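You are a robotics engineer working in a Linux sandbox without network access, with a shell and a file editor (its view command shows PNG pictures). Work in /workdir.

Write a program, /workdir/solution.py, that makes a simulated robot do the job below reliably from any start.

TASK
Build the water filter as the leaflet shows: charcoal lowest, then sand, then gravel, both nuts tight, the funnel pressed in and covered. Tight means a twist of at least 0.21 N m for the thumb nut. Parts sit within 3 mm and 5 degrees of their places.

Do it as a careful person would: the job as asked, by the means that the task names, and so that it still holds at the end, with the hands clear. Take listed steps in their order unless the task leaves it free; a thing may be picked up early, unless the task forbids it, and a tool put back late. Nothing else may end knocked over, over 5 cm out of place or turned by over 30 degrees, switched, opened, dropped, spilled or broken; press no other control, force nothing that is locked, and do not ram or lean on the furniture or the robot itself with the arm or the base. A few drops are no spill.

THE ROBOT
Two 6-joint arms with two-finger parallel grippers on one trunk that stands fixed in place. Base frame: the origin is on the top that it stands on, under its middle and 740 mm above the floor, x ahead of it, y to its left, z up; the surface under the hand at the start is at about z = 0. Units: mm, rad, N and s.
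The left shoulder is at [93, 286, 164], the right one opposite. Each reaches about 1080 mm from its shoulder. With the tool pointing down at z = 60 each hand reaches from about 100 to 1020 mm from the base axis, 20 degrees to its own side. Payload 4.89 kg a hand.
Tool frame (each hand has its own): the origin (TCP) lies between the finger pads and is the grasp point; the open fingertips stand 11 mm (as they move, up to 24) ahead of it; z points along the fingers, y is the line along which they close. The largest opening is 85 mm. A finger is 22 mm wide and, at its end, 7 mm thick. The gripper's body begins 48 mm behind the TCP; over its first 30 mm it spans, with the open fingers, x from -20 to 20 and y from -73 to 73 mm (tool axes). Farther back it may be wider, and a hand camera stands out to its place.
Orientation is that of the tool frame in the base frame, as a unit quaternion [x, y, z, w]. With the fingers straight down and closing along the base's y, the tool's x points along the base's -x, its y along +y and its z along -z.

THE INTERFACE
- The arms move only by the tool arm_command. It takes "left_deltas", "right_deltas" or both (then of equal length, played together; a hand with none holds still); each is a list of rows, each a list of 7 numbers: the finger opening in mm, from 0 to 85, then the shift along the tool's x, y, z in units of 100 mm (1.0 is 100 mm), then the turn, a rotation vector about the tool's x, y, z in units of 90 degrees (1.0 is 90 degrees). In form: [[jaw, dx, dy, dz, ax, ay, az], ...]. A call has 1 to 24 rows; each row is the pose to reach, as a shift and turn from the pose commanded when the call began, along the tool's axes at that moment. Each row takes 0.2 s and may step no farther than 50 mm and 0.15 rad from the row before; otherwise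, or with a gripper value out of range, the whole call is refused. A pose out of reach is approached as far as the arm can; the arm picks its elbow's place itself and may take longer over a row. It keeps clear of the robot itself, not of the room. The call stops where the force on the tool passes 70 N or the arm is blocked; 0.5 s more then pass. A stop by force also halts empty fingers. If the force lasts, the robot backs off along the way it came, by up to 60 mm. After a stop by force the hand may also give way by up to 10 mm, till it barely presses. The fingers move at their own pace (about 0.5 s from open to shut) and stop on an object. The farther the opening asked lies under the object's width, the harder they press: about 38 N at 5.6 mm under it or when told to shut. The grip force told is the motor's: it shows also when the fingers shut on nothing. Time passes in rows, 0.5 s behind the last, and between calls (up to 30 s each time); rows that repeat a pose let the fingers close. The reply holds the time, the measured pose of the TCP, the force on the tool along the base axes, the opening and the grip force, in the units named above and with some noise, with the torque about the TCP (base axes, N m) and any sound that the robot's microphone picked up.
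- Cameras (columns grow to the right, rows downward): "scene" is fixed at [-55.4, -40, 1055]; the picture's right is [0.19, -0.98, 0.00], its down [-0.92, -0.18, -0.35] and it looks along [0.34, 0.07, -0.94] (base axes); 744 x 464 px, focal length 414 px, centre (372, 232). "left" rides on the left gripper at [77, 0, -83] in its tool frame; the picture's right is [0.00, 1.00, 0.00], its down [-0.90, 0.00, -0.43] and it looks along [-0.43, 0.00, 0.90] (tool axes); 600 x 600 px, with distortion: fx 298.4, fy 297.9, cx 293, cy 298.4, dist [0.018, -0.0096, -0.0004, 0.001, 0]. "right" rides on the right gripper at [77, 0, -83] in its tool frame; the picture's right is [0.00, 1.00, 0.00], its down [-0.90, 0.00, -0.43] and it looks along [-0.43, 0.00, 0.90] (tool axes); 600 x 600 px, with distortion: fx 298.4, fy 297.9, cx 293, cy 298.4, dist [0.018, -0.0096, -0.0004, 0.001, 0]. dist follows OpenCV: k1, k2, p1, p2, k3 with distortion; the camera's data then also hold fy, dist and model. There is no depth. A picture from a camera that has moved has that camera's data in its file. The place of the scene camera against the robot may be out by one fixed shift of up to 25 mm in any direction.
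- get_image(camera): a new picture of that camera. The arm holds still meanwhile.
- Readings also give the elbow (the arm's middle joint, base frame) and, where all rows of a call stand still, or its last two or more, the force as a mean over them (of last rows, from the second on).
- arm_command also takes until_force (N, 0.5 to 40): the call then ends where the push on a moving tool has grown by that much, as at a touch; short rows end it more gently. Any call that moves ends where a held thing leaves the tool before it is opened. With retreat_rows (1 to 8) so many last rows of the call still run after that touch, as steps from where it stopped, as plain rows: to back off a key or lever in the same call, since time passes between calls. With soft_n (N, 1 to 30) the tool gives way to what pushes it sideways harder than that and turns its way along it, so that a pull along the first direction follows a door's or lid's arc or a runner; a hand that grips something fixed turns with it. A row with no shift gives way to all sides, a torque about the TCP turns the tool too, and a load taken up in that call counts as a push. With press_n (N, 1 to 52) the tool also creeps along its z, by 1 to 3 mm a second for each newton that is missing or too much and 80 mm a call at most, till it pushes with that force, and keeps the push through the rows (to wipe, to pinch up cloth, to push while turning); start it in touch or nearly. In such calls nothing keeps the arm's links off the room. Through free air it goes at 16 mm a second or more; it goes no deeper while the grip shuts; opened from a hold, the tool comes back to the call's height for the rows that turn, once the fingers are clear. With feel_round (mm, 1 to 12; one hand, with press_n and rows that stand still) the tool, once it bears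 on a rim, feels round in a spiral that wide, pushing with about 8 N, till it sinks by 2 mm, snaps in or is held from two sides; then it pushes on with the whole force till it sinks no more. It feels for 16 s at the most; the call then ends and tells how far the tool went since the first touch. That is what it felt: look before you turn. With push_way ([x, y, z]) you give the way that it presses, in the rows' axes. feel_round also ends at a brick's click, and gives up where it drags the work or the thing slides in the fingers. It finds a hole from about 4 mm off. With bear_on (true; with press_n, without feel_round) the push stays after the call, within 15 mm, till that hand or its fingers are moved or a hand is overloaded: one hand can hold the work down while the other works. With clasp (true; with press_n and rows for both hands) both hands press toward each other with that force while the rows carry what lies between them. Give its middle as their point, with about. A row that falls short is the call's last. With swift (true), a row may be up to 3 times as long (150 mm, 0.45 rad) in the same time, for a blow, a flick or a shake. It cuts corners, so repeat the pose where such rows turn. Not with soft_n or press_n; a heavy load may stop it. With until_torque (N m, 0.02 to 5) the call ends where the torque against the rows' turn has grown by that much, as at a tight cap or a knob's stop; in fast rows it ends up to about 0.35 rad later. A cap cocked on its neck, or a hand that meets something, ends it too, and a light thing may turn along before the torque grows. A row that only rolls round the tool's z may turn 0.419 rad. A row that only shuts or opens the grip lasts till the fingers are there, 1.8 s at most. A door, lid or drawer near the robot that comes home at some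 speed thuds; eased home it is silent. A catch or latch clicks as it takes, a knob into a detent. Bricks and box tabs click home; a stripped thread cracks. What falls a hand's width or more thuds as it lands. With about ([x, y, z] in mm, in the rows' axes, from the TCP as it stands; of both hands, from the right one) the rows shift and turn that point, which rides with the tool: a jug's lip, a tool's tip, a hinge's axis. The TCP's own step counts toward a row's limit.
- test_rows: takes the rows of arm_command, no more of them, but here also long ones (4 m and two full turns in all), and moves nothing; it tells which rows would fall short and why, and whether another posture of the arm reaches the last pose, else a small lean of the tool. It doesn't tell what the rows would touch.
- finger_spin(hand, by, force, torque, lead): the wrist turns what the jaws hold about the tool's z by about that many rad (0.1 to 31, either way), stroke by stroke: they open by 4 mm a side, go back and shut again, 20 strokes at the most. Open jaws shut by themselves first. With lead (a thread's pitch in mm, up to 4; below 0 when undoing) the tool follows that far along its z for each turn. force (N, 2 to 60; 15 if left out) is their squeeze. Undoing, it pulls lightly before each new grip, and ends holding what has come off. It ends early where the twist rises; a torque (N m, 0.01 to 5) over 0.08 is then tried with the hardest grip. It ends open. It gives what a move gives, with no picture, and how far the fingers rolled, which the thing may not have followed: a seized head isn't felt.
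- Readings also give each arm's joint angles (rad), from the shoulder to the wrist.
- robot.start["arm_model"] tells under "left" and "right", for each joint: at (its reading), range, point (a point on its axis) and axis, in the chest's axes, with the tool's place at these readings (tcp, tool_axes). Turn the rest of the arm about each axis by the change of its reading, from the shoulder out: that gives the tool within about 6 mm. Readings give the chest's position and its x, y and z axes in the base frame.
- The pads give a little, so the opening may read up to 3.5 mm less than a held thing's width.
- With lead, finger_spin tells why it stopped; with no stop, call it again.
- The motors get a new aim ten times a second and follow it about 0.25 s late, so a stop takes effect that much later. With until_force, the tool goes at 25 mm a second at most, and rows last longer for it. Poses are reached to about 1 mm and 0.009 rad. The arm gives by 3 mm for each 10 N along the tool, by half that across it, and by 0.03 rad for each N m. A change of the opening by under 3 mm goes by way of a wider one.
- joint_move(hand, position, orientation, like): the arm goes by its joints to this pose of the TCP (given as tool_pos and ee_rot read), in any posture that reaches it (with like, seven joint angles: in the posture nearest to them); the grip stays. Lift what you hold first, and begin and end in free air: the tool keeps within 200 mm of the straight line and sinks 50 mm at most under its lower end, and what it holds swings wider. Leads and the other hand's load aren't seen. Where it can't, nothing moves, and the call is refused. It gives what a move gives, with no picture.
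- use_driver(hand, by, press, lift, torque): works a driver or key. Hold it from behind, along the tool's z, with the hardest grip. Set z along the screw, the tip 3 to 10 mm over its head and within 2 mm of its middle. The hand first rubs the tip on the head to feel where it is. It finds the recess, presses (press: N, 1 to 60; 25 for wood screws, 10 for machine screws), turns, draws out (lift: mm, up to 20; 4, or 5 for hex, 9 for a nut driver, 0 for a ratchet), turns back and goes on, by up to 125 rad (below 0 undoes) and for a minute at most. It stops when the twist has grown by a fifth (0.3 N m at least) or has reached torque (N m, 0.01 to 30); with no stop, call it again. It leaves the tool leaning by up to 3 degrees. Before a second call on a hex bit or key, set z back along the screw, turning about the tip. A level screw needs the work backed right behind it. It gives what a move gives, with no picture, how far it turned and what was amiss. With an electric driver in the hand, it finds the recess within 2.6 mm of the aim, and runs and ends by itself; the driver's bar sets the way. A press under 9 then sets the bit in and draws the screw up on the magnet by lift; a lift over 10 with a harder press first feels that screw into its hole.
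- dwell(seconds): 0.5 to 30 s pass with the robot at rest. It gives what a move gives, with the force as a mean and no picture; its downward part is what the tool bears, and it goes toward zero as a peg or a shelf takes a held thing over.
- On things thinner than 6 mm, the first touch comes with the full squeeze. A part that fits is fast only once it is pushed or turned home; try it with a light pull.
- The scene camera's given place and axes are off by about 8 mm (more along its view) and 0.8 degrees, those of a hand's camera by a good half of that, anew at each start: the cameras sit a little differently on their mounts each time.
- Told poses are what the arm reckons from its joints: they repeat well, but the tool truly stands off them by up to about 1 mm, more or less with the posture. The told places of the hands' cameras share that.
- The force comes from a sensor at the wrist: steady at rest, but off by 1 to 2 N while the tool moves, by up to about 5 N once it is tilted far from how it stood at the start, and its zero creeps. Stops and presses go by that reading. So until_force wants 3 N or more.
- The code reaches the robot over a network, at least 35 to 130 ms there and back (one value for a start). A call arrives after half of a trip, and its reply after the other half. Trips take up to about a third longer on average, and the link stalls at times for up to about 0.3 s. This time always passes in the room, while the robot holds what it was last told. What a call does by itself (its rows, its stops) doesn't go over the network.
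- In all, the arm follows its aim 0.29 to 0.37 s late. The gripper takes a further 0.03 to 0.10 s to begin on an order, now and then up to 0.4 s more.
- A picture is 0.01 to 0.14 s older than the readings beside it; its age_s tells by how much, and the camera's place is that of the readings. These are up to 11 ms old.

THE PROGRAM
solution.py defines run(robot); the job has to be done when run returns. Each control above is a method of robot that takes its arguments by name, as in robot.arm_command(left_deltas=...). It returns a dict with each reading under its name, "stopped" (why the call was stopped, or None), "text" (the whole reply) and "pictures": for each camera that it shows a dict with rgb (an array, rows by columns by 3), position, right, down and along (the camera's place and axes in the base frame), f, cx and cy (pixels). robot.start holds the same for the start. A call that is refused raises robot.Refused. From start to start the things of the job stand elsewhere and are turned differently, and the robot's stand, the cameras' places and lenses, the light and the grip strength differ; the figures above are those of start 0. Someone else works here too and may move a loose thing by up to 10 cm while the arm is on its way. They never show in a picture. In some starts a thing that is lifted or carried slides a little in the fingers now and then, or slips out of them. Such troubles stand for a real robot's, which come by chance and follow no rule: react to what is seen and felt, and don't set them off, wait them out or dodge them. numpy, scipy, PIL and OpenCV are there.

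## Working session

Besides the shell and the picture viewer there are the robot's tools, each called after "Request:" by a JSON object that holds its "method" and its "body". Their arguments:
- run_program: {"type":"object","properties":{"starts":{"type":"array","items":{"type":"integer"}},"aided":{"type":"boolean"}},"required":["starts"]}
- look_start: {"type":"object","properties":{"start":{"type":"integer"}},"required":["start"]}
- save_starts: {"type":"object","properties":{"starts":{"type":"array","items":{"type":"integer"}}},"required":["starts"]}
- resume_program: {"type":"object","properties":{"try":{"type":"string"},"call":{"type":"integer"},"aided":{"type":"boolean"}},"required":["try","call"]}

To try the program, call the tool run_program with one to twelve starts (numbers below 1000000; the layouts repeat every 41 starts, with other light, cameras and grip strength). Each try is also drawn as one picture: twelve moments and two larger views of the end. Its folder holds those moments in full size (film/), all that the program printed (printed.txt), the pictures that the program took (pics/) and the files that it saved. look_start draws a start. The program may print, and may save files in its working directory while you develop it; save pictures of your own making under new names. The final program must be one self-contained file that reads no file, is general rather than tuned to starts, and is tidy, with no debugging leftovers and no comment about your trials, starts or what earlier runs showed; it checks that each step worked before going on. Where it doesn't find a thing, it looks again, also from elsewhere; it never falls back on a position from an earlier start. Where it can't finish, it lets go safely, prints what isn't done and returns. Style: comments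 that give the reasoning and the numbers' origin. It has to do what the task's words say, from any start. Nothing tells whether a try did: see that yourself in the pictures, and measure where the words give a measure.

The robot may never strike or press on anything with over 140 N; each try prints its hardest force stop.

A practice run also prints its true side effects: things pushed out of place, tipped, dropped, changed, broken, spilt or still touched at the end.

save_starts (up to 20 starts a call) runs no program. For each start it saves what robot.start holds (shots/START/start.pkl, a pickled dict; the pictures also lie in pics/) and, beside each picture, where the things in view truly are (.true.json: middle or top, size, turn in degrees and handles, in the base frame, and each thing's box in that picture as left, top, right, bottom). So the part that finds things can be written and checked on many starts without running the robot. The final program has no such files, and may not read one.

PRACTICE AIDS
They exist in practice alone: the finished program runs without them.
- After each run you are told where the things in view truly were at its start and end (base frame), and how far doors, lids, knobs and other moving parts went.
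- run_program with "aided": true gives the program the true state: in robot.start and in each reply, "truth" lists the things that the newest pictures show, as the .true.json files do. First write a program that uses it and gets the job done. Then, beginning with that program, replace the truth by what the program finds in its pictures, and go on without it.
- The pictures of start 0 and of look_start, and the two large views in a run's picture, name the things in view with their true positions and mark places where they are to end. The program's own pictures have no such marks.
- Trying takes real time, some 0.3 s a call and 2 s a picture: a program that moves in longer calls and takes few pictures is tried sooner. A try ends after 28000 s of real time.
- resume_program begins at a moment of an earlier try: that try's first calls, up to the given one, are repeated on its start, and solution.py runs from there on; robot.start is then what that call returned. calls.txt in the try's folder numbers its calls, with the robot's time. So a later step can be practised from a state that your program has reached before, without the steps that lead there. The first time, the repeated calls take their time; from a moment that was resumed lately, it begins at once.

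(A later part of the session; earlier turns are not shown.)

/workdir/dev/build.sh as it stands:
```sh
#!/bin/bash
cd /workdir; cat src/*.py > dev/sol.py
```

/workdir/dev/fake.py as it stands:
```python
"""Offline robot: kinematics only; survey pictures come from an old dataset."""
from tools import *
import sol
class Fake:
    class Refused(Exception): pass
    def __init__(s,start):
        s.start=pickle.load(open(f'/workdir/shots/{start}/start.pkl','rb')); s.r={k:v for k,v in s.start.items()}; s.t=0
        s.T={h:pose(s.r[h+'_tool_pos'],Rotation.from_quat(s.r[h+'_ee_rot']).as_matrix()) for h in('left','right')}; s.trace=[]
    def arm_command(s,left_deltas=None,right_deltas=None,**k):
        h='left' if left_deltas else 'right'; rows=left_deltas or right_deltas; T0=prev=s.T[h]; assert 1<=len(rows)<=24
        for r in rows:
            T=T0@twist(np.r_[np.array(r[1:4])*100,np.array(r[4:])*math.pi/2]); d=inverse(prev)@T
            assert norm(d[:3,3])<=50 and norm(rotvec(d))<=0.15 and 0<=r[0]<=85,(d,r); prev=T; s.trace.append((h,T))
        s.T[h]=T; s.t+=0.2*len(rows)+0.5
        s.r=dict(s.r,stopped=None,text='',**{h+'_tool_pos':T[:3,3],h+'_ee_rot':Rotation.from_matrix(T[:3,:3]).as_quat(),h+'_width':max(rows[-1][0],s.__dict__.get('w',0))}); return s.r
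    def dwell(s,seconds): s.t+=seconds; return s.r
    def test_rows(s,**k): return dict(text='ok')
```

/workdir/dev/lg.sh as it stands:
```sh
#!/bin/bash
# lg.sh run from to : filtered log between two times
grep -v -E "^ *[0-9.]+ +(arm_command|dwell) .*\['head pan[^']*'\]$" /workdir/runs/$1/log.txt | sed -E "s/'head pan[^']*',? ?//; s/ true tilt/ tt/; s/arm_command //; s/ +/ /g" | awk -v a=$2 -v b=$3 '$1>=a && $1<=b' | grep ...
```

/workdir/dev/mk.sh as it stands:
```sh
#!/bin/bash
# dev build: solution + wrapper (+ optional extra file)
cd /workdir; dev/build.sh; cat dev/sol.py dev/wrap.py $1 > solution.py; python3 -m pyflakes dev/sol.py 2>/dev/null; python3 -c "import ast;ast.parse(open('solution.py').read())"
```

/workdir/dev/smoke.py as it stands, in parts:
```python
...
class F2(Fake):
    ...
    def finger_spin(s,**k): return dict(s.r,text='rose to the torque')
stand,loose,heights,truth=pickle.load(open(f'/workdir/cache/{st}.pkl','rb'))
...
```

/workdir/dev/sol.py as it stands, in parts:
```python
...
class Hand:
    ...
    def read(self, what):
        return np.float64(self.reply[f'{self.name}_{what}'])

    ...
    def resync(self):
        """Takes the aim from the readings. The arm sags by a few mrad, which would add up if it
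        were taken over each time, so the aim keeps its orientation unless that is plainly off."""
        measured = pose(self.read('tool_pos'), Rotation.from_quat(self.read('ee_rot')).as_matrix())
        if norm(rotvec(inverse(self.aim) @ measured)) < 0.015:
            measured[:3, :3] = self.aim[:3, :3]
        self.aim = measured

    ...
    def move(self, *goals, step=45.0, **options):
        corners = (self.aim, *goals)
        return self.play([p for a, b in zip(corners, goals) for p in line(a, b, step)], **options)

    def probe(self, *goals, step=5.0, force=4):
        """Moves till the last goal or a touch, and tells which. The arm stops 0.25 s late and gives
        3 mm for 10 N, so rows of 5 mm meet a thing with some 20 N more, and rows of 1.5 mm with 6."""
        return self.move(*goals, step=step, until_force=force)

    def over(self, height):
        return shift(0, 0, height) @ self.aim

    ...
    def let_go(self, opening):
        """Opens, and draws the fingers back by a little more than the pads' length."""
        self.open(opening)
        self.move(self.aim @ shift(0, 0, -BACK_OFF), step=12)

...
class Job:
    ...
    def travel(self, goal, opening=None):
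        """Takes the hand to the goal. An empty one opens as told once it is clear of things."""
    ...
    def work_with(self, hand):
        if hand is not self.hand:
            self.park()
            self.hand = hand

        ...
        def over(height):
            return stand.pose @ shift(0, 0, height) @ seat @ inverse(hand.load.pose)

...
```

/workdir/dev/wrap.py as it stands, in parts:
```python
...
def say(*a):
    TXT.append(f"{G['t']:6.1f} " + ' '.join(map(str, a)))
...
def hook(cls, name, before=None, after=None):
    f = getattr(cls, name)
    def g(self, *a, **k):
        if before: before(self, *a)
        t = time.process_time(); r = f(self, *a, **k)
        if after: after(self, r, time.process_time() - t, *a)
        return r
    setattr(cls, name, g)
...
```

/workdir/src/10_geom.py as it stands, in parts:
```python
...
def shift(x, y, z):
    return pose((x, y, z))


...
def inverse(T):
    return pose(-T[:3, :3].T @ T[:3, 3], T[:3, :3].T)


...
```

```bash
cd /workdir/dev; cat > exp9.py <<'EOF'


# ===== practice only: is the first nut still tight once the second is? =====
NUT1 = {}
hook(Job, 'tighten', None, lambda s, r, dt, p: NUT1.update(hand=s.hand, rel=inverse(s.table.stand.pose) @ s.hand.aim) if p.name == 'first nut' else None)
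def recheck(job, r, dt, part):
    if part.name != 'second nut' or not r or 'hand' not in NUT1: return
    try:
        job.work_with(NUT1['hand']); h = job.hand; at = job.table.stand.pose @ NUT1['rel']
        job.travel(shift(0, 0, 50) @ at, 40)
        if h.probe(at, step=3): say('RECHECK touch'); h.move(h.over(40)); return
        r0 = h.read('joint angles')[-1]
        h.reply = job.robot.finger_spin(hand=h.name, by=2, force=15, torque=0.24, lead=1.25); h.jaw = float(h.read('width')); h.resync()
        say('RECHECK', [l for l in h.reply['text'].split('\n') if 'roll' in l or 'twist' in l], r0, h.read('joint angles')[-1])
        h.let_go(40)
    except Setback as e: say('RECHECK failed', e)
hook(Job, 'install', None, recheck)
EOF
./mk.sh dev/exp9.py; python3 smoke.py 0 | tail -3 | cut -c1-150
```

```text
 492.0    grip right w 16 spin 15 lean 0 tool lean 0 risk 0.0 prospect 16.0 cpu 0.5 
 542.6 PRINT The filter is built.
```

Request:
{"method": "run_program", "body": {"starts": [13,7,16,22,12,14,15,17], "aided": true}}

```text
start 13: the program ran to its end; ended at 1372 s after 572 calls; force stops 0; side effects: none; picture: runs/021_start13/film.png
truly, at the start (base frame, mm): filter stand middle [372.0, 14.0, 111.0], turned -21.0 degrees; steel cup middle [98.0, -245.0, 26.0], turned 21.0 degrees; spacer sleeve middle [368.0, 303.0, 59.0], turned -104.0 degrees; spacer sleeve middle [357.0, 255.0, 59.0], turned -104.0 degrees; spout plate middle [138.0, 258.0, 13.0], turned -101.0 degrees; top plate middle [307.0, 322.0, 21.0], turned 64.0 degrees; charcoal cartridge middle [310.0, -187.0, 22.0], turned 53.0 degrees; sand cartridge middle [421.0, -188.0, 22.0], turned -140.0 degrees; gravel cartridge middle [153.0, 38.0, 22.0], turned -97.0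 degrees; funnel lid middle [224.0, -314.0, 14.0], turned 171.0 degrees; thumb nut middle [331.0, -93.0, 8.0], turned 96.0 degrees; thumb nut middle [414.0, -285.0, 8.0], turned 68.0 degrees; funnel middle [494.0, 323.0, 26.0], turned -175.0 degrees; leaflet middle [612.0, 29.0, 133.0], turned -89.0 degrees; red fuse middle [397.0, -390.0, 23.0], turned -90.0 degrees; blue fuse middle [397.0, -426.0, 23.0], turned -90.0 degrees
truly, at the end (base frame, mm): filter stand middle [371.0, 13.0, 111.0], turned -21.0 degrees; spacer sleeve middle [319.0, 32.0, 142.0], turned -149.0 degrees; spout plate middle [371.0, 12.0, 83.0], turned 159.0 degrees; top plate middle [371.0, 13.0, 206.0], turned -21.0 degrees; funnel lid middle [372.0, 12.0, 264.0], turned -165.0 degrees; thumb nut middle [319.0, 33.0, 212.0], turned 64.0 degrees; thumb nut middle [424.0, -7.0, 212.0], turned 66.0 degrees; funnel middle [371.0, 13.0, 232.0], turned 150.0 degrees
209 spout plate: it left the fingers
1372 The filter is built.

start 7: the program ran to its end; ended at 1917 s after 875 calls; force stops 0; side effects: none; picture: runs/021_start7/film.png
truly, at the start (base frame, mm): filter stand middle [347.0, -144.0, 111.0], turned -77.0 degrees; steel cup middle [100.0, -80.0, 26.0], turned -6.0 degrees; spacer sleeve middle [316.0, 260.0, 59.0], turned -102.0 degrees; spacer sleeve middle [306.0, 211.0, 59.0], turned -102.0 degrees; spout plate middle [81.0, 182.0, 12.0], turned 90.0 degrees; top plate middle [224.0, 208.0, 27.0], turned -102.0 degrees; charcoal cartridge middle [262.0, -339.0, 22.0], turned -63.0 degrees; sand cartridge middle [238.0, 1.0, 22.0], turned 36.0 degrees; gravel cartridge middle [77.0, -286.0, 22.0], turned 27.0 degrees; funnel lid middle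 [376.0, -290.0, 14.0], turned -72.0 degrees; thumb nut middle [422.0, -398.0, 8.0], turned -177.0 degrees; thumb nut middle [232.0, -173.0, 8.0], turned 141.0 degrees; funnel middle [368.0, -6.0, 26.0], turned -83.0 degrees; leaflet middle [552.0, -70.0, 133.0], turned -87.0 degrees; blue fuse middle [347.0, -476.0, 23.0], turned -90.0 degrees; red fuse middle [347.0, -440.0, 23.0], turned -90.0 degrees
truly, at the end (base frame, mm): filter stand middle [346.0, -145.0, 111.0], turned -77.0 degrees; steel cup middle [346.0, -144.0, 38.0], turned -22.0 degrees; spacer sleeve middle [334.0, -89.0, 142.0], turned -86.0 degrees; spacer sleeve middle [359.0, -199.0, 142.0], turned -85.0 degrees; spout plate middle [346.0, -144.0, 83.0], turned 103.0 degrees; top plate middle [346.0, -144.0, 206.0], turned -78.0 degrees; charcoal cartridge middle [346.0, -144.0, 109.0], turned -21.0 degrees; sand cartridge middle [346.0, -144.0, 145.0], turned 48.0 degrees; gravel cartridge middle [346.0, -144.0, 181.0], turned 25.0 degrees; funnel lid middle [346.0, -143.0, 264.0], turned -29.0 degrees; thumb nut middle [359.0, -199.0, 212.0], turned -180.0 degrees; thumb nut middle [334.0, -90.0, 212.0], turned 94.0 degrees; funnel middle [346.0, -144.0, 232.0], turned -70.0 degrees
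193 spout plate: it left the fingers
779 gravel: it left the fingers
905 gravel: it left the fingers
1088 gravel: it left the fingers
1917 The filter is built.

start 16: the program ran to its end; ended at 2044 s after 1074 calls; force stops 0; side effects: none; picture: runs/021_start16/film.png
truly, at the start (base frame, mm): filter stand middle [182.0, 123.0, 111.0], turned 150.0 degrees; steel cup middle [254.0, -73.0, 26.0], turned 35.0 degrees; spacer sleeve middle [410.0, 468.0, 59.0], turned -81.0 degrees; spacer sleeve middle [418.0, 419.0, 59.0], turned -81.0 degrees; spout plate middle [216.0, 440.0, 17.0], turned -117.0 degrees; top plate middle [409.0, 563.0, 10.0], turned 141.0 degrees; charcoal cartridge middle [155.0, -51.0, 22.0], turned 95.0 degrees; sand cartridge middle [445.0, -81.0, 22.0], turned -178.0 degrees; gravel cartridge middle [444.0, 64.0, 22.0], turned 117.0 degrees; funnel lid middle [400.0, -166.0, 14.0], turned -10.0 degrees; thumb nut middle [209.0, -159.0, 8.0], turned -85.0 degrees; thumb nut middle [589.0, -193.0, 8.0], turned 16.0 degrees; funnel middle [336.0, 95.0, 26.0], turned -19.0 degrees; leaflet middle [614.0, 90.0, 133.0], turned -90.0 degrees; parts holder middle [337.0, 386.0, 14.0], turned -81.0 degrees; red fuse middle [397.0, -290.0, 23.0], turned -90.0 degrees
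truly, at the end (base frame, mm): filter stand middle [182.0, 123.0, 111.0], turned 150.0 degrees; steel cup middle [181.0, 123.0, 38.0], turned 94.0 degrees; spacer sleeve middle [135.0, 152.0, 142.0], turned -176.0 degrees; spacer sleeve middle [418.0, 419.0, 59.0], turned -81.0 degrees; spout plate middle [181.0, 123.0, 83.0], turned 150.0 degrees; top plate middle [409.0, 563.0, 10.0], turned 141.0 degrees; charcoal cartridge middle [181.0, 124.0, 110.0], turned 139.0 degrees; sand cartridge middle [181.0, 124.0, 146.0], turned -103.0 degrees; gravel cartridge middle [181.0, 124.0, 182.0], turned 177.0 degrees; funnel lid middle [400.0, -166.0, 14.0], turned -10.0 degrees; thumb nut middle [209.0, -159.0, 8.0], turned -85.0 degrees; thumb nut middle [589.0, -193.0, 8.0], turned 16.0 degrees; funnel middle [336.0, 95.0, 26.0], turned -19.0 degrees
217 spout plate: it left the fingers
719 first sleeve: it does not sit right
830 first sleeve: it is not where it was
909 first sleeve: no hand can grip it where it lies
1055 first sleeve: the fingers did not get hold of it
1195 first sleeve: the fingers did not get hold of it
1326 first sleeve: the hand met something on its way down
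1413 first sleeve: no hand can grip it where it lies
1548 first sleeve: it is not where it was
1626 first sleeve: no hand can grip it where it lies
1752 first sleeve: it is not where it was
1895 first sleeve: the fingers did not get hold of it
2029 first sleeve: the fingers did not get hold of it
2044 Not done: first sleeve, second sleeve, top plate, first nut, second nut, funnel, lid

start 22: the program ran to its end; ended at 1200 s after 497 calls; force stops 0; side effects: none; picture: runs/021_start22/film.png
truly, at the start (base frame, mm): filter stand middle [272.0, -39.0, 111.0], turned 82.0 degrees; steel cup middle [292.0, -270.0, 26.0], turned -5.0 degrees; spacer sleeve middle [291.0, 316.0, 59.0], turned -72.0 degrees; spacer sleeve middle [307.0, 269.0, 59.0], turned -72.0 degrees; spout plate middle [124.0, 183.0, 18.0], turned 111.0 degrees; top plate middle [237.0, 224.0, 27.0], turned -72.0 degrees; charcoal cartridge middle [152.0, -252.0, 22.0], turned 172.0 degrees; sand cartridge middle [136.0, -106.0, 22.0], turned 105.0 degrees; gravel cartridge middle [391.0, -30.0, 22.0], turned 111.0 degrees; funnel lid middle [377.0, -302.0, 14.0], turned -74.0 degrees; thumb nut middle [503.0, -272.0, 8.0], turned -101.0 degrees; thumb nut middle [63.0, -93.0, 8.0], turned 6.0 degrees; funnel middle [333.0, -173.0, 26.0], turned 83.0 degrees; leaflet middle [549.0, -13.0, 133.0], turned -92.0 degrees; leaflet middle [567.0, -728.0, 133.0], turned -91.0 degrees; blue fuse middle [347.0, -476.0, 23.0], turned -90.0 degrees
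truly, at the end (base frame, mm): filter stand middle [272.0, -39.0, 111.0], turned 82.0 degrees; steel cup middle [272.0, -39.0, 38.0], turned 31.0 degrees; spacer sleeve middle [280.0, 17.0, 142.0], turned -80.0 degrees; spacer sleeve middle [264.0, -94.0, 142.0], turned -79.0 degrees; spout plate middle [272.0, -39.0, 83.0], turned -98.0 degrees; top plate middle [272.0, -38.0, 206.0], turned -98.0 degrees; charcoal cartridge middle [272.0, -39.0, 109.0], turned 146.0 degrees; sand cartridge middle [272.0, -39.0, 145.0], turned 96.0 degrees; gravel cartridge middle [272.0, -39.0, 181.0], turned 133.0 degrees; funnel lid middle [273.0, -38.0, 264.0], turned -37.0 degrees; thumb nut middle [264.0, -94.0, 212.0], turned 168.0 degrees; thumb nut middle [280.0, 17.0, 212.0], turned -48.0 degrees; funnel middle [272.0, -38.0, 232.0], turned 105.0 degrees
262 charcoal: it left the fingers
1200 The filter is built.

start 12: the program ran to its end; ended at 1812 s after 791 calls; force stops 0; side effects: none; picture: runs/021_start12/film.png
truly, at the start (base frame, mm): filter stand middle [325.0, -151.0, 111.0], turned 17.0 degrees; steel cup middle [101.0, -217.0, 26.0], turned 121.0 degrees; spacer sleeve middle [422.0, 261.0, 59.0], turned -83.0 degrees; spacer sleeve middle [428.0, 211.0, 59.0], turned -83.0 degrees; spout plate middle [320.0, 258.0, 17.0], turned 3.0 degrees; top plate middle [406.0, 98.0, 19.0], turned -170.0 degrees; charcoal cartridge middle [137.0, -38.0, 22.0], turned 150.0 degrees; sand cartridge middle [391.0, -408.0, 22.0], turned 171.0 degrees; gravel cartridge middle [260.0, -319.0, 22.0], turned 3.0 degrees; thumb nut middle [497.0, -452.0, 8.0], turned -94.0 degrees; thumb nut middle [320.0, -16.0, 8.0], turned -111.0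 degrees; funnel middle [232.0, 15.0, 26.0], turned -1.0 degrees; leaflet middle [606.0, -146.0, 133.0], turned -87.0 degrees; red fuse middle [397.0, -490.0, 23.0], turned -90.0 degrees; blue fuse middle [397.0, -526.0, 23.0], turned -90.0 degrees; yellow fuse middle [397.0, -562.0, 23.0], turned -90.0 degrees
truly, at the end (base frame, mm): filter stand middle [325.0, -151.0, 111.0], turned 18.0 degrees; steel cup middle [325.0, -151.0, 38.0], turned 3.0 degrees; spacer sleeve middle [378.0, -134.0, 142.0], turned -155.0 degrees; spacer sleeve middle [271.0, -168.0, 142.0], turned -95.0 degrees; spout plate middle [325.0, -150.0, 83.0], turned -162.0 degrees; top plate middle [325.0, -151.0, 206.0], turned -162.0 degrees; charcoal cartridge middle [325.0, -151.0, 109.0], turned 153.0 degrees; sand cartridge middle [325.0, -151.0, 145.0], turned -152.0 degrees; gravel cartridge middle [325.0, -151.0, 181.0], turned 20.0 degrees; funnel lid middle [325.0, -151.0, 264.0], turned 63.0 degrees; thumb nut middle [271.0, -168.0, 212.0], turned -70.0 degrees; thumb nut middle [378.0, -134.0, 212.0], turned -120.0 degrees; funnel middle [325.0, -151.0, 232.0], turned -13.0 degrees
166 cup: it left the fingers
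347 cup: it left the fingers
635 cup: the fingers did not get hold of it
778 cup: it left the fingers
1812 The filter is built.

start 14: the program ran to its end; ended at 1481 s after 551 calls; force stops 0; side effects: none; picture: runs/021_start14/film.png
truly, at the start (base frame, mm): filter stand middle [388.0, -71.0, 111.0], turned -86.0 degrees; steel cup middle [265.0, -332.0, 26.0], turned -56.0 degrees; spacer sleeve middle [362.0, 232.0, 59.0], turned -102.0 degrees; spacer sleeve middle [352.0, 183.0, 59.0], turned -102.0 degrees; spout plate middle [253.0, 30.0, 12.0], turned -120.0 degrees; top plate middle [212.0, 269.0, 21.0], turned -122.0 degrees; charcoal cartridge middle [363.0, -341.0, 22.0], turned 168.0 degrees; sand cartridge middle [271.0, -89.0, 22.0], turned -3.0 degrees; gravel cartridge middle [151.0, -227.0, 22.0], turned 2.0 degrees; funnel lid middle [425.0, -224.0, 14.0], turned 160.0 degrees; thumb nut middle [341.0, -200.0, 8.0], turned 9.0 degrees; thumb nut middle [466.0, -378.0, 8.0], turned 175.0 degrees; funnel middle [460.0, 219.0, 26.0], turned 129.0 degrees; red fuse middle [397.0, -490.0, 23.0], turned -90.0 degrees; blue fuse middle [397.0, -526.0, 23.0], turned -90.0 degrees; yellow fuse middle [397.0, -562.0, 23.0], turned -90.0 degrees
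truly, at the end (base frame, mm): filter stand middle [387.0, -71.0, 111.0], turned -87.0 degrees; steel cup middle [386.0, -71.0, 38.0], turned -38.0 degrees; spacer sleeve middle [384.0, -15.0, 142.0], turned -39.0 degrees; spacer sleeve middle [391.0, -127.0, 142.0], turned -166.0 degrees; spout plate middle [386.0, -71.0, 83.0], turned -87.0 degrees; top plate middle [387.0, -70.0, 206.0], turned -87.0 degrees; charcoal cartridge middle [386.0, -71.0, 109.0], turned -129.0 degrees; sand cartridge middle [386.0, -71.0, 145.0], turned 0.0 degrees; gravel cartridge middle [386.0, -71.0, 181.0], turned 36.0 degrees; funnel lid middle [387.0, -70.0, 264.0], turned 178.0 degrees; thumb nut middle [384.0, -15.0, 212.0], turned 4.0 degrees; thumb nut middle [390.0, -127.0, 212.0], turned 170.0 degrees; funnel middle [387.0, -70.0, 232.0], turned 117.0 degrees
705 top plate: it will not go into its seat
1481 The filter is built.

start 15: the program ran to its end; ended at 1165 s after 485 calls; force stops 0; side effects: none; picture: runs/021_start15/film.png
truly, at the start (base frame, mm): filter stand middle [401.0, 39.0, 111.0], turned -34.0 degrees; steel cup middle [115.0, -104.0, 26.0], turned -110.0 degrees; spacer sleeve middle [435.0, 310.0, 59.0], turned -91.0 degrees; spacer sleeve middle [434.0, 260.0, 59.0], turned -91.0 degrees; spout plate middle [167.0, 151.0, 12.0], turned 27.0 degrees; top plate middle [321.0, 325.0, 20.0], turned -140.0 degrees; charcoal cartridge middle [222.0, -66.0, 22.0], turned -9.0 degrees; sand cartridge middle [341.0, -284.0, 22.0], turned -122.0 degrees; gravel cartridge middle [439.0, -183.0, 22.0], turned -97.0 degrees; funnel lid middle [459.0, -272.0, 14.0], turned 147.0 degrees; thumb nut middle [301.0, -100.0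, 8.0], turned 87.0 degrees; thumb nut middle [466.0, -96.0, 8.0], turned -7.0 degrees; funnel middle [323.0, 190.0, 32.0], turned 169.0 degrees; leaflet middle [614.0, -10.0, 133.0], turned -90.0 degrees; parts holder middle [348.0, 243.0, 14.0], turned -91.0 degrees; red fuse middle [397.0, -390.0, 23.0], turned -90.0 degrees
truly, at the end (base frame, mm): filter stand middle [400.0, 38.0, 111.0], turned -34.0 degrees; steel cup middle [400.0, 37.0, 38.0], turned -159.0 degrees; spacer sleeve middle [446.0, 7.0, 142.0], turned -145.0 degrees; spacer sleeve middle [353.0, 69.0, 142.0], turned -141.0 degrees; spout plate middle [400.0, 37.0, 83.0], turned -34.0 degrees; top plate middle [400.0, 38.0, 206.0], turned 146.0 degrees; charcoal cartridge middle [400.0, 37.0, 109.0], turned -44.0 degrees; sand cartridge middle [400.0, 37.0, 145.0], turned -111.0 degrees; gravel cartridge middle [400.0, 38.0, 181.0], turned -101.0 degrees; funnel lid middle [401.0, 38.0, 264.0], turned -134.0 degrees; thumb nut middle [354.0, 69.0, 212.0], turned 91.0 degrees; thumb nut middle [446.0, 7.0, 212.0], turned -22.0 degrees; funnel middle [400.0, 38.0, 232.0], turned 151.0 degrees
1017 lid: it left the fingers
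1165 The filter is built.

start 17: the program ran to its end; ended at 1353 s after 513 calls; force stops 0; side effects: none; picture: runs/021_start17/film.png
truly, at the start (base frame, mm): filter stand middle [318.0, -149.0, 111.0], turned 12.0 degrees; steel cup middle [340.0, -20.0, 26.0], turned 86.0 degrees; spacer sleeve middle [321.0, 281.0, 59.0], turned -91.0 degrees; spacer sleeve middle [320.0, 231.0, 59.0], turned -91.0 degrees; spout plate middle [108.0, 214.0, 13.0], turned 16.0 degrees; top plate middle [262.0, 337.0, 12.0], turned 3.0 degrees; charcoal cartridge middle [245.0, -265.0, 22.0], turned -4.0 degrees; sand cartridge middle [184.0, 14.0, 22.0], turned 51.0 degrees; gravel cartridge middle [137.0, -189.0, 22.0], turned -18.0 degrees; funnel lid middle [226.0, -362.0, 14.0], turned 15.0 degrees; thumb nut middle [335.0, -308.0, 8.0], turned -159.0 degrees; thumb nut middle [405.0, 70.0, 8.0], turned -16.0 degrees; funnel middle [441.0, 283.0, 26.0], turned -118.0 degrees; leaflet middle [541.0, -39.0, 133.0], turned -91.0 degrees; leaflet middle [564.0, -730.0, 133.0], turned -90.0 degrees; parts holder middle [293.0, -508.0, 10.0], turned -90.0 degrees
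truly, at the end (base frame, mm): filter stand middle [318.0, -148.0, 111.0], turned 13.0 degrees; steel cup middle [318.0, -150.0, 38.0], turned 99.0 degrees; spacer sleeve middle [373.0, -136.0, 142.0], turned -123.0 degrees; spacer sleeve middle [264.0, -161.0, 142.0], turned 140.0 degrees; spout plate middle [319.0, -148.0, 83.0], turned -167.0 degrees; top plate middle [318.0, -148.0, 206.0], turned 12.0 degrees; charcoal cartridge middle [319.0, -148.0, 109.0], turned 174.0 degrees; sand cartridge middle [319.0, -148.0, 145.0], turned 79.0 degrees; gravel cartridge middle [319.0, -148.0, 181.0], turned 25.0 degrees; funnel lid middle [318.0, -149.0, 264.0], turned -2.0 degrees; thumb nut middle [264.0, -161.0, 212.0], turned -160.0 degrees; thumb nut middle [373.0, -136.0, 212.0], turned -46.0 degrees; funnel middle [318.0, -148.0, 232.0], turned -166.0 degrees
505 first sleeve: it does not sit right
1353 The filter is built.
```

```bash
cd /workdir; grep -a -h RECHECK runs/021_*/log.txt | cut -c1-260; for s in 13 7 16; do echo == $s; dev/lg.sh 021_start$s 120 225 170 | grep -v -E "stock|cands|MISSING" | tail -14; done
```

```text
1682.8 RECHECK ['fingers rolled: 0.0', 'stopped: the twist at the wrist rose to the torque asked for'] 0.021 0.016
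1244.2 RECHECK ['fingers rolled: 0.017', 'stopped: the twist at the wrist rose to the torque asked for'] -0.056 -0.04
1373.3 RECHECK ['fingers rolled: 0.0', 'stopped: the twist at the wrist rose to the torque asked for'] 1.395 1.424
 915.4 RECHECK ['fingers rolled: 0.0', 'stopped: the twist at the wrist rose to the torque asked for'] 0.435 0.501
1214.9 RECHECK ['fingers rolled: 0.0', 'stopped: the twist at the wrist rose to the torque asked for'] -0.216 -0.237
1098.3 RECHECK ['fingers rolled: 0.0', 'stopped: the twist at the wrist rose to the torque asked for'] 0.328 0.356
1780.2 RECHECK ['fingers rolled: 0.0', 'stopped: the twist at the wrist rose to the torque asked for'] -0.311 -0.288
== 13
 180.5 slid? cup 0.59 at [371.6 11. 50.6] tilt 0.2 | err [-0.4 -2. -1.4] tt 0 moved [-0.9 0. 1.8] [ 0. 0.1 -0. ]
 180.5 stand 0.66 at [371.5 13.5 111. ] tilt 0.1 | err [-0.5 -0.5 -0. ] tt 0 dyaw 0.4
 185.4 {'until_force': 5} [372.7, 13.4, 58.8] F [0.1, 0.6, 0.9] w 53.7 ['stopped in row 3 (left hand): TOUCH']
 185.4 lower True height 0.8
 188.1 inspect:cup pic 15
 189.3 stand 0.67 at [371.4 13.2 110.9] tilt 0.1 | err [-0.6 -0.8 -0.1] tt 0 dyaw 0.3
 189.3 off [ 0.8 -0.4 -0.4] cup 0.70 at [371.9 12.9 37.1] tilt 1.1 | err [-1.1 -1.1 -0.9] tt 0
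 189.3 grasp:spout plate pic 16
 189.3 grip left w 53.03209788982227 spin 174 lean 27 tool lean 15 risk 0.4 prospect 0 cpu 0.6 
 197.6 hover spout plate 0.82 at [136.8 256.4 12.8] tilt 22.1 | err [-1.2 -1.6 -0.2] tt 22 dyaw 0.5 moved [0.3 0.7 0.1] [-0. 0. 0.]
 205.9 shut 53.2 31.1 [127.2 196.7 27.7] F [ 3.1 -0.2 11.8]
 207.1 {'until_force': 10} [126.5, 196.4, 33.5] F [1.4, 2.4, 14.4] w 44.9 ['stopped in row 3 (left hand): the held thing left the tool']
 209.1 PRINT spout plate: it left the fingers
 209.1 survey:spout plate pic 17
== 7
 168.9 stand 0.69 at [ 345.9 -144. 111.2] tilt 0.1 | err [-1.1 0. 0.2] tt 0 dyaw -0.1
 168.9 off [-0.1 0.3 0.5] cup 0.76 at [ 345.8 -143.8 38.2] tilt 0.5 | err [-1.2 0.2 0.2] tt 0
 168.9 grasp:spout plate pic 16
 168.9 grip right w 53.38768507499388 spin 0 lean 20 tool lean 0 risk 0.4 prospect 0 cpu 0.8 
 177.7 hover spout plate 0.67 at [ 80.6 182.7 12.6] tilt 20.5 | err [-0.4 0.7 0.6] tt 21 dyaw 0.2 moved [ 1.1 -0.5 -0. ] [ 0. 0. -0.]
 185.3 shut 54.0 31.5 [ 81.5 151.2 25.1] F [ 0.8 -1.2 8.8]
 187.7 insert:spout plate pic 17
 187.7 set_down:spout plate pic 17
 187.7 next right w 24 spin 45 lean 0 tool lean 0 risk 0.0 prospect 26 cpu 0.9 [140. -90.]
 187.7 route 257 to [108. -89.6 72. ] cpu 0.2
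 187.7 route 257 to [108. -89.6 72. ] cpu 0.3
 192.0 {} [93.8, 110.8, 248.2] F [-0.2, -0.6, 1.1] w 43.2 ['heard: thud', 'stopped in row 11 (right hand): the held thing left the tool']
 193.1 PRINT spout plate: it left the fingers
 193.1 survey:spout plate pic 17
== 16
 169.8 stand 0.73 at [181.3 123. 111.4] tilt 0.1 | err [-0.7 0. 0.4] tt 0 dyaw -0.4
 169.8 off [-0.8 -0.2 1. ] cup 0.63 at [180.5 122.8 38.9] tilt 1.2 | err [-0.5 -0.2 0.9] tt 0
 169.8 grasp:spout plate pic 16
 169.8 grip left w 52.588041744877934 spin 21 lean 50 tool lean 42 risk 0.6 prospect 0 cpu 0.7 
 201.3 hover spout plate 0.73 at [215.8 441. 17.1] tilt 24.2 | err [-0.2 1. 0.1] tt 25 dyaw -0.2 moved [-0.2 -0.7 -0.2] [ 0. 0. -0.]
 209.0 shut 52.4 37.4 [244.6 498.9 24.2] F [ 0.2 -0.1 -0.7]
 211.1 insert:spout plate pic 17
 211.1 set_down:spout plate pic 17
 211.1 next left w 24 spin 45 lean 0 tool lean 0 risk 0.0 prospect 26 cpu 0.9 [300. -50.]
 211.1 route 329 to [ 267.9 -106. 74. ] cpu 1.1
 211.1 route 329 to [ 267.9 -106. 74. ] cpu 1.0
 215.8 {} [290.9, 518.0, 133.8] F [1.7, 0.1, -0.8] w 42.4 ['stopped in row 5 (left hand): the held thing left the tool']
 216.9 PRINT spout plate: it left the fingers
 216.9 survey:spout plate pic 17
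```

```bash
cd /workdir; dev/lg.sh 021_start16 640 1060 200
```

```text
 641.1 {'until_force': 5} [181.3, 123.4, 191.2] F [-0.1, 0.0, 1.0] w 51.6 ['stopped in row 5 (right hand): TOUCH']
 641.1 lower True height -0.5
 643.6 inspect:gravel pic 57
 644.8 stand 0.63 at [181.6 122.9 112.3] tilt 0.1 | err [-0.4 -0.1 1.3] tt 0 dyaw -0.5
 644.8 off [-1.4 0.8 -1. ] gravel 0.61 at [180.2 124. 181.2] tilt 1.4 | err [-0.8 -0. -0.8] tt 0
 644.8 grasp:first sleeve pic 58
 644.8 grip left w 20 spin 60 lean 0 tool lean 0 risk 0.3 prospect 26 cpu 0.4 
 667.1 hover first sleeve 0.45 at [409.3 468.8 59.7] tilt 0.0 | err [-0.7 0.8 0.7] tt 0 moved [-0.1 -0.4 -0. ] [ 0. -0. -0.]
 674.7 shut 20.0 40.8 [409.6 469.8 109.1] F [ 0.9 -0.3 -0.1]
 676.9 insert:first sleeve pic 59
 676.9 route 386 to [133.3 151.4 354.7] cpu 0.3
 683.8 load first sleeve 0.44 at [131.2 152.6 302. ] tilt 0.4 | err [-0.8 1.6 0. ] tt 1 moved [ 2.6 1.2 -0. ] [ 0. 0. -0.]
 683.8 slid? first sleeve 0.47 at [129.8 153.5 304.7] tilt 0.5 | err [-2.2 2.5 2.7] tt 1 moved [ 1.6 0.1 -2.7] [ 0. -0.5 -0. ]
 683.8 stand 0.69 at [180.3 125. 111.7] tilt 0.0 | err [-1.7 2. 0.7] tt 0 dyaw -0.3
 687.6 load first sleeve 0.41 at [133.5 152.3 285. ] tilt 1.4 | err [ 0.5 1.3 -0. ] tt 1 moved [-1.6 0.1 0.1] [ 0. -1.5 -0. ]
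 687.6 slid? first sleeve 0.42 at [131.3 153.6 288. ] tilt 1.2 | err [-1.7 2.6 3. ] tt 1 moved [ 2.7 0. -3.1] [ 0. 0.2 -0. ]
 687.6 stand 0.66 at [180.2 125.1 111.7] tilt 0.0 | err [-1.8 2.1 0.7] tt 0 dyaw -0.3
 690.7 {'until_force': 4} [132.9, 151.7, 327.0] F [0.1, -1.0, 0.1] w 19.6 ['stopped in row 6 (left hand): TOUCH']
 693.0 {'press_n': 8} [133.0, 151.5, 326.9] F [-0.8, 0.5, 8.0] w 19.6 []
 708.1 {'press_n': 8, 'feel_round': 4} [135.0, 149.8, 246.7] F [0.5, -0.7, -0.7] w 19.6 ['the left tool went since the first touch: [2.3, -1.7, -80.1]']
 715.0 {'until_force': 5} [135.5, 149.9, 191.5] F [0.0, 0.6, -0.5] w 19.6 ['stopped in row 8 (left hand): TOUCH']
 715.0 lower True height -0.3
 717.5 inspect:first sleeve pic 61
 718.7 stand 0.63 at [180.4 124.9 111.3] tilt 0.0 | err [-1.6 1.9 0.3] tt 0 dyaw -0.3
 718.7 off [0.1 0.5 4.1] first sleeve 0.49 at [132.1 153.8 146. ] tilt 0.6 | err [-2.9 1.8 4. ] tt 0
 718.7 PRINT first sleeve: it does not sit right
 718.7 survey:first sleeve pic 62
 799.3 stand 0.58 at [180.7 124.1 111.9] tilt 0.2 | err [-1.3 1.1 0.9] tt 0 dyaw -0.4
 799.3 cands first sleeve [(0.43, [226.0, 386.0, 12.0], 90)]
 799.3 stock cpu 18 stand 0.58 at [180.7 124.1 111.5] tilt 0.0 | err [-1.3 1.1 0.5] tt 0 dyaw -0.4
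 799.3 first sleeve 0.23 at [225.9 386.4 12.2] tilt 90.0 | err [-192.1 -32.6 -46.8] tt 0
 799.3 grasp:first sleeve pic 74
 799.3 grip right w 20 spin 90 lean 75 tool lean 15 risk 4.1 prospect 0 cpu 0.5 
 829.5 hover first sleeve 0.15 at [227.1 383.2 12.2] tilt 90.0 | err [-190.9 -35.8 -46.8] tt 0 moved [ 3.2 -0.7 -0.9] [-0.6 0. -2.4]
 829.5 PRINT first sleeve: it is not where it was
 829.5 survey:first sleeve pic 75
 909.4 stand 0.58 at [180.7 124. 111.8] tilt 0.2 | err [-1.3 1. 0.8] tt 0 dyaw -0.4
 909.4 cands first sleeve [(0.36, [268.0, 417.0, 17.0], 90), (0.29, [225.0, 387.0, 9.0], 90)]
 909.4 stock cpu 17 stand 0.58 at [180.7 124. 111.5] tilt 0.0 | err [-1.3 1. 0.5] tt 0 dyaw -0.4
 909.4 first sleeve 0.16 at [267.9 416.9 16.8] tilt 90.0 | err [-150.1 -2.1 -42.2] tt 0
 909.4 grasp:first sleeve pic 87
 909.4 grip none cpu 0.5 
 909.4 PRINT first sleeve: no hand can grip it where it lies
 909.4 survey:first sleeve pic 87
1010.0 stand 0.58 at [180.6 124.1 111.9] tilt 0.2 | err [-1.4 1.1 0.9] tt 0 dyaw -0.4
1010.0 cands first sleeve [(0.5, [337.0, -526.0, 18.0], 90), (0.47, [523.0, -424.0, 15.0], 90), (0.45, [449.0, 364.0, 9.0], 90), (0.3, [225.0, 387.0, 9.0], 90)]
1010.0 stock cpu 32 stand 0.58 at [180.6 124.1 111.5] tilt 0.0 | err [-1.4 1.1 0.5] tt 0 dyaw -0.4
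1010.0 first sleeve 0.30 at [ 337.1 -525.7 18.5] tilt 90.0 | err [ 202.1 -677.7 -123.5] tt 0
1010.0 grasp:first sleeve pic 99
1010.0 grip right w 20 spin -90 lean 60 tool lean 30 risk 11.1 prospect 0 cpu 0.5 
1047.4 hover first sleeve 0.51 at [ 341.3 -523.2 18.5] tilt 90.0 | err [ 206.3 -675.2 -123.5] tt 0 moved [-3.6 2.5 -2.1] [ 0.3 0. -0.5]
1051.8 {'until_force': 4} [395.0, -523.1, 54.9] F [1.2, 0.2, -0.8] w 44.8 ['stopped in row 13 (right hand): TOUCH']
1055.0 PRINT first sleeve: the fingers did not get hold of it
1055.0 survey:first sleeve pic 100
```

```bash
cd /workdir; f() { dev/lg.sh $1 $2 $3 ${4:-175} | grep -v -E "stock|stand 0|route|slid\?|pic [0-9]+$|next "; }; echo == 7; f 021_start7 755 1260; echo == 12; f 021_start12 140 960
```

```text
== 7
 764.4 hover gravel 0.69 at [ 75.9 -285.9 21.4] tilt 0.0 | err [-1.1 0.1 -0.6] tt 0 moved [-0.6 0.7 0.3] [ 0. -0. -0.]
 772.3 shut 51.2 28.5 [ 74.7 -281.5 29.4] F [0.4 0.9 1.4]
 778.3 {} [111.0, -211.2, 103.2] F [0.0, 0.4, 0.8] w 42.4 ['stopped in row 14 (right hand): the held thing left the tool']
 779.4 PRINT gravel: it left the fingers
 861.5 cands gravel [(0.82, [17.0, -164.0, 26.0], 90), (0.38, [266.0, -704.0, 30.0], 90), (0.38, [319.0, -716.0, 30.0], 180)]
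 861.5 gravel 0.62 at [ 17. -163.6 25.9] tilt 90.0 | err [-2. 0.4 -0.1] tt 90
 861.5 grip left w 52 spin -105 lean 75 tool lean 21 risk 0.2 prospect -6 cpu 0.8 
 892.6 hover gravel 0.54 at [ 17.6 -162.7 25.9] tilt 90.0 | err [-1.4 1.3 -0.1] tt 90 moved [ 0.4 -0.9 0.4] [ 0.1 -0.1 -0.5]
 901.2 shut 51.2 34.5 [ 14.4 -164.2 34.1] F [0.8 1.1 3.2]
 904.1 {'until_force': 10} [14.3, -164.5, 68.3] F [0.5, 0.6, -0.5] w 42.0 ['stopped in row 7 (left hand): the held thing left the tool']
 905.2 PRINT gravel: it left the fingers
 985.9 cands gravel [(0.77, [39.0, -154.0, 26.0], 90)]
 985.9 gravel 0.57 at [ 39. -153.8 25.9] tilt 90.0 | err [-2. 0.2 -0.1] tt 90
 985.9 grip right w 52 spin 90 lean 60 tool lean 30 risk 0.7 prospect 0 cpu 0.8 
1017.1 hover gravel 0.56 at [ 41.2 -154. 25.9] tilt 90.0 | err [ 0.2 0. -0.1] tt 90 moved [-1.8 0.4 1. ] [-0.5 0. -0.9]
1025.4 shut 51.6 29.2 [ 35.7 -152.5 32.5] F [ 0.9 -0.1 1.7]
1045.4 {'until_force': 4} [265.9, 3.9, 28.0] F [1.4, 1.1, 2.4] w 51.6 ['stopped in row 9 (right hand): TOUCH']
1048.0 grip left w 52 spin -90 lean 0 tool lean 0 risk 0.0 prospect 26 cpu 0.8 
1074.5 hover gravel 0.64 at [271.1 1. 21.4] tilt 0.0 | err [ 0.1 1. -0.6] tt 0 moved [-0.1 1.4 0. ] [-0. 0. 0.]
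1082.4 shut 51.6 30.4 [271.4 0.1 30.7] F [-0.3 0.7 0.1]
1087.2 {} [275.3, -8.0, 248.5] F [-0.3, 0.5, -0.8] w 42.0 ['stopped in row 8 (left hand): the held thing left the tool']
1088.3 PRINT gravel: it left the fingers
1167.3 cands gravel [(0.84, [249.0, -20.0, 21.0], 0)]
1167.3 gravel 0.64 at [249.2 -19.6 21.4] tilt 0.0 | err [-1.8 0.4 -0.6] tt 0
1167.3 grip right w 52 spin 45 lean 0 tool lean 0 risk 0.0 prospect 26 cpu 1.0 
1199.0 hover gravel 0.48 at [250.2 -20. 21.4] tilt 0.0 | err [-0.8 -0. -0.6] tt 0 moved [-0.4 -1. -0. ] [0. 0. 0.]
1206.9 shut 51.2 28.5 [250.6 -19.5 30.5] F [-0.2 0. 0.7]
1214.2 load gravel 0.47 at [ 344.5 -143.2 272.4] tilt 0.2 | err [-0.5 0.8 -0.6] tt 0 moved [ 0.8 0.6 -0. ] [0. 0. 0.]
1220.5 load gravel 0.48 at [ 346. -143.1 196.8] tilt 0.2 | err [-1. 0.9 -0.2] tt 0 moved [-0.1 -0. 0. ] [0. 0. 0.]
1225.6 {'until_force': 5} [347.0, -143.7, 190.7] F [0.4, -0.4, 1.0] w 51.2 ['stopped in row 4 (right hand): TOUCH']
1225.6 lower True height -0.5
1229.4 off [-0.1 0.6 -0.3] gravel 0.61 at [ 345.8 -143.4 181.4] tilt 0.2 | err [-1.2 0.6 -0.6] tt 0
1229.4 grip right w 20 spin 60 lean 0 tool lean 0 risk 0.0 prospect 26 cpu 0.8 
1238.1 hover first sleeve 0.51 at [317.5 259.8 60.9] tilt 0.0 | err [-1.5 -0.2 1.9] tt 0 moved [ 1.7 -0.1 -0. ] [-0. -0. 0.]
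1245.7 shut 18.8 26.6 [318. 259.7 109.7] F [ 0.3 -0.5 1.3]
1253.7 load first sleeve 0.49 at [331.4 -89.1 305. ] tilt 0.3 | err [-1.6 -1.1 1. ] tt 0 moved [ 1.2 0.4 -0. ] [ 0. -0. 0.]
1257.4 load first sleeve 0.46 at [332.7 -88.4 285. ] tilt 0.4 | err [-1.3 -0.4 1. ] tt 0 moved [ 0.1 -0. 0. ] [ 0. 0.2 -0. ]
== 12
 150.4 hover cup 0.48 at [ 102. -213.8 26. ] tilt 0.0 | err [1. 3.2 0. ] tt 0 moved [ 1.2 1.6 -0. ] [-0. 0. 0.]
 158.4 shut 53.6 21.1 [ 102.4 -213.8 47.2] F [-0.3 -0.4 1.6]
 164.4 {} [324.3, -149.9, 298.2] F [-0.7, -0.2, 0.1] w 44.4 ['heard: thud', 'stopped in row 15 (left hand): the held thing left the tool']
 165.5 PRINT cup: it left the fingers
 246.4 cands cup [(0.72, [170.0, -219.0, 27.0], 90)]
 246.4 cup 0.52 at [ 170.5 -218.6 27. ] tilt 90.0 | err [-0.5 0.4 -0. ] tt 90
 246.4 grip left w 54 spin -75 lean 60 tool lean 33 risk 0.3 prospect 0 cpu 0.8 
 291.0 hover cup 0.37 at [ 172.4 -219.1 27. ] tilt 90.0 | err [ 1.4 -0.1 -0. ] tt 90 moved [1.2 1.3 1. ] [ 0.1 0.1 -0.2]
 298.8 shut 53.2 20.1 [ 156.8 -225.8 33.6] F [-1.5 -1. 0.8]
 321.2 {'until_force': 4} [404.1, -13.2, 42.0] F [-0.2, -0.1, 2.8] w 53.2 ['stopped in row 9 (left hand): TOUCH']
 323.8 grip left w 54 spin -120 lean 0 tool lean 0 risk 0.0 prospect 26 cpu 0.5 
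 332.8 hover cup 0.59 at [410.3 -9.1 26. ] tilt 0.0 | err [-0.7 1.9 0. ] tt 0 moved [ 0.2 0.9 -0. ] [0. 0. 0.]
 340.6 shut 53.2 19.8 [410.4 -9.5 46.5] F [-0.7 0.1 1.2]
 346.3 {} [367.4, -95.4, 284.6] F [-0.1, 0.1, -0.1] w 44.4 ['heard: thud', 'stopped in row 12 (left hand): the held thing left the tool']
 347.4 PRINT cup: it left the fingers
 428.6 cands cup [(0.7, [354.0, -32.0, 27.0], 90)]
 428.6 cup 0.50 at [354.3 -32.2 27. ] tilt 90.0 | err [-0.7 0.8 -0. ] tt 90
 428.6 grip left w 54 spin -94 lean 90 tool lean 0 risk 0.0 prospect -6 cpu 1.5 
 469.6 hover cup 0.33 at [354.3 -31.8 27. ] tilt 90.0 | err [-0.7 1.2 -0. ] tt 90 moved [-0.3 0.2 0. ] [-0. 0. -0.1]
 477.7 shut 53.6 20.4 [346.9 -43.3 35.1] F [-0.2 0.5 2.5]
 492.6 {'until_force': 4} [411.4, -8.7, 48.0] F [-0.8, -0.6, 1.6] w 53.6 ['stopped in row 10 (left hand): TOUCH']
 584.3 cands cup [(0.77, [414.0, 1.0, 26.0], 0)]
 584.3 cup 0.57 at [414.2 1.3 26. ] tilt 0.0 | err [-0.8 1.3 0. ] tt 0
 584.3 grip left w 54 spin -30 lean 0 tool lean 0 risk 0.0 prospect 26 cpu 0.4 
 624.3 hover cup 0.57 at [414.6 2.8 26. ] tilt 0.0 | err [-0.4 2.8 0. ] tt 0 moved [0.4 1.4 0. ] [-0. 0. 0.]
 632.2 shut 44.4 0.0 [414.9 2.1 46.2] F [-0.2 0.2 -0.3]
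 634.8 PRINT cup: the fingers did not get hold of it
 717.7 cands cup [(0.76, [456.0, -66.0, 26.0], 0)]
 717.7 cup 0.56 at [455.8 -65.7 26. ] tilt 0.0 | err [-0.2 0.3 0. ] tt 0
 717.7 grip left w 54 spin -45 lean 0 tool lean 0 risk 0.0 prospect 26 cpu 0.4 
 757.4 hover cup 0.51 at [456.2 -64.2 26. ] tilt 0.0 | err [0.2 1.8 0. ] tt 0 moved [0.8 1.4 0. ] [ 0. 0. -0.]
 765.4 shut 53.2 20.6 [456.3 -64. 47.5] F [0.2 0. 0.6]
 772.6 load cup 0.20 at [ 320. -147.7 277.1] tilt 0.2 | err [-6. 3.3 15.1] tt 0 moved [ 4.7 -0.1 -0. ] [-0. 0. 0.]
 776.5 {} [323.9, -148.0, 307.6] F [0.0, 0.3, 0.0] w 44.4 ['heard: thud', 'stopped in row 13 (left hand): the held thing left the tool']
 777.6 PRINT cup: it left the fingers
 856.3 cands cup [(0.88, [325.0, -150.0, 38.0], 0)]
 856.3 cup 0.68 at [ 324.9 -150.1 37.9] tilt 0.0 | err [-0.1 0.9 -0.1] tt 0
 856.3 grip right w 24 spin -135 lean 0 tool lean 1 risk 2.2 prospect 26 cpu 2.6 
 892.9 hover spout plate 0.75 at [320.2 258.8 17. ] tilt 1.4 | err [0.2 0.8 0. ] tt 0 dyaw 0.1 moved [ 0.1 -0.5 -0. ] [-0. 0. -0.1]
 900.6 {'until_force': 4} [319.6, 260.1, 44.6] F [-0.6, -0.4, 0.4] w 38.8 ['stopped in row 11 (right hand): TOUCH']
 902.6 shut 24.0 23.4 [319.9 260.2 46.9] F [ 1.2 -0.4 0.3]
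 918.8 load spout plate 0.56 at [ 324.6 -149.7 262.4] tilt 0.4 | err [-0.4 1.3 0.4] tt 2 dyaw -0.6 moved [-0.1 1.4 0. ] [ 0. -0. 0.3]
 923.0 load spout plate 0.59 at [ 325.7 -149. 233.9] tilt 0.6 | err [-0.3 1. -0.1] tt 2 dyaw 0.0 moved [ 0. -0. 0.] [ 0. 0.7 -0.1]
 935.7 {'until_force': 5} [325.2, -151.2, 113.1] F [-0.7, -0.8, 0.4] w 24.0 ['stopped in row 9 (right hand): TOUCH']
 935.7 lower True height 0.3
 939.5 off [ 0.6 0.6 -0.5] spout plate 0.77 at [ 325. -149. 82.6] tilt 0.3 | err [ 0. 1. -0.4] tt 0 dyaw 0.5
 939.5 grip right w 52 spin 60 lean 0 tool lean 0 risk 0.0 prospect 26 cpu 0.7 
 947.3 hover charcoal 0.75 at [136.9 -37.3 21.4] tilt 0.0 | err [-0.1 0.7 -0.6] tt 0 moved [-0.1 -0.2 -0. ] [-0. -0. -0.]
 955.1 shut 52.0 21.7 [137.3 -36.8 30.7] F [-0.8 -0.1 0.1]
```

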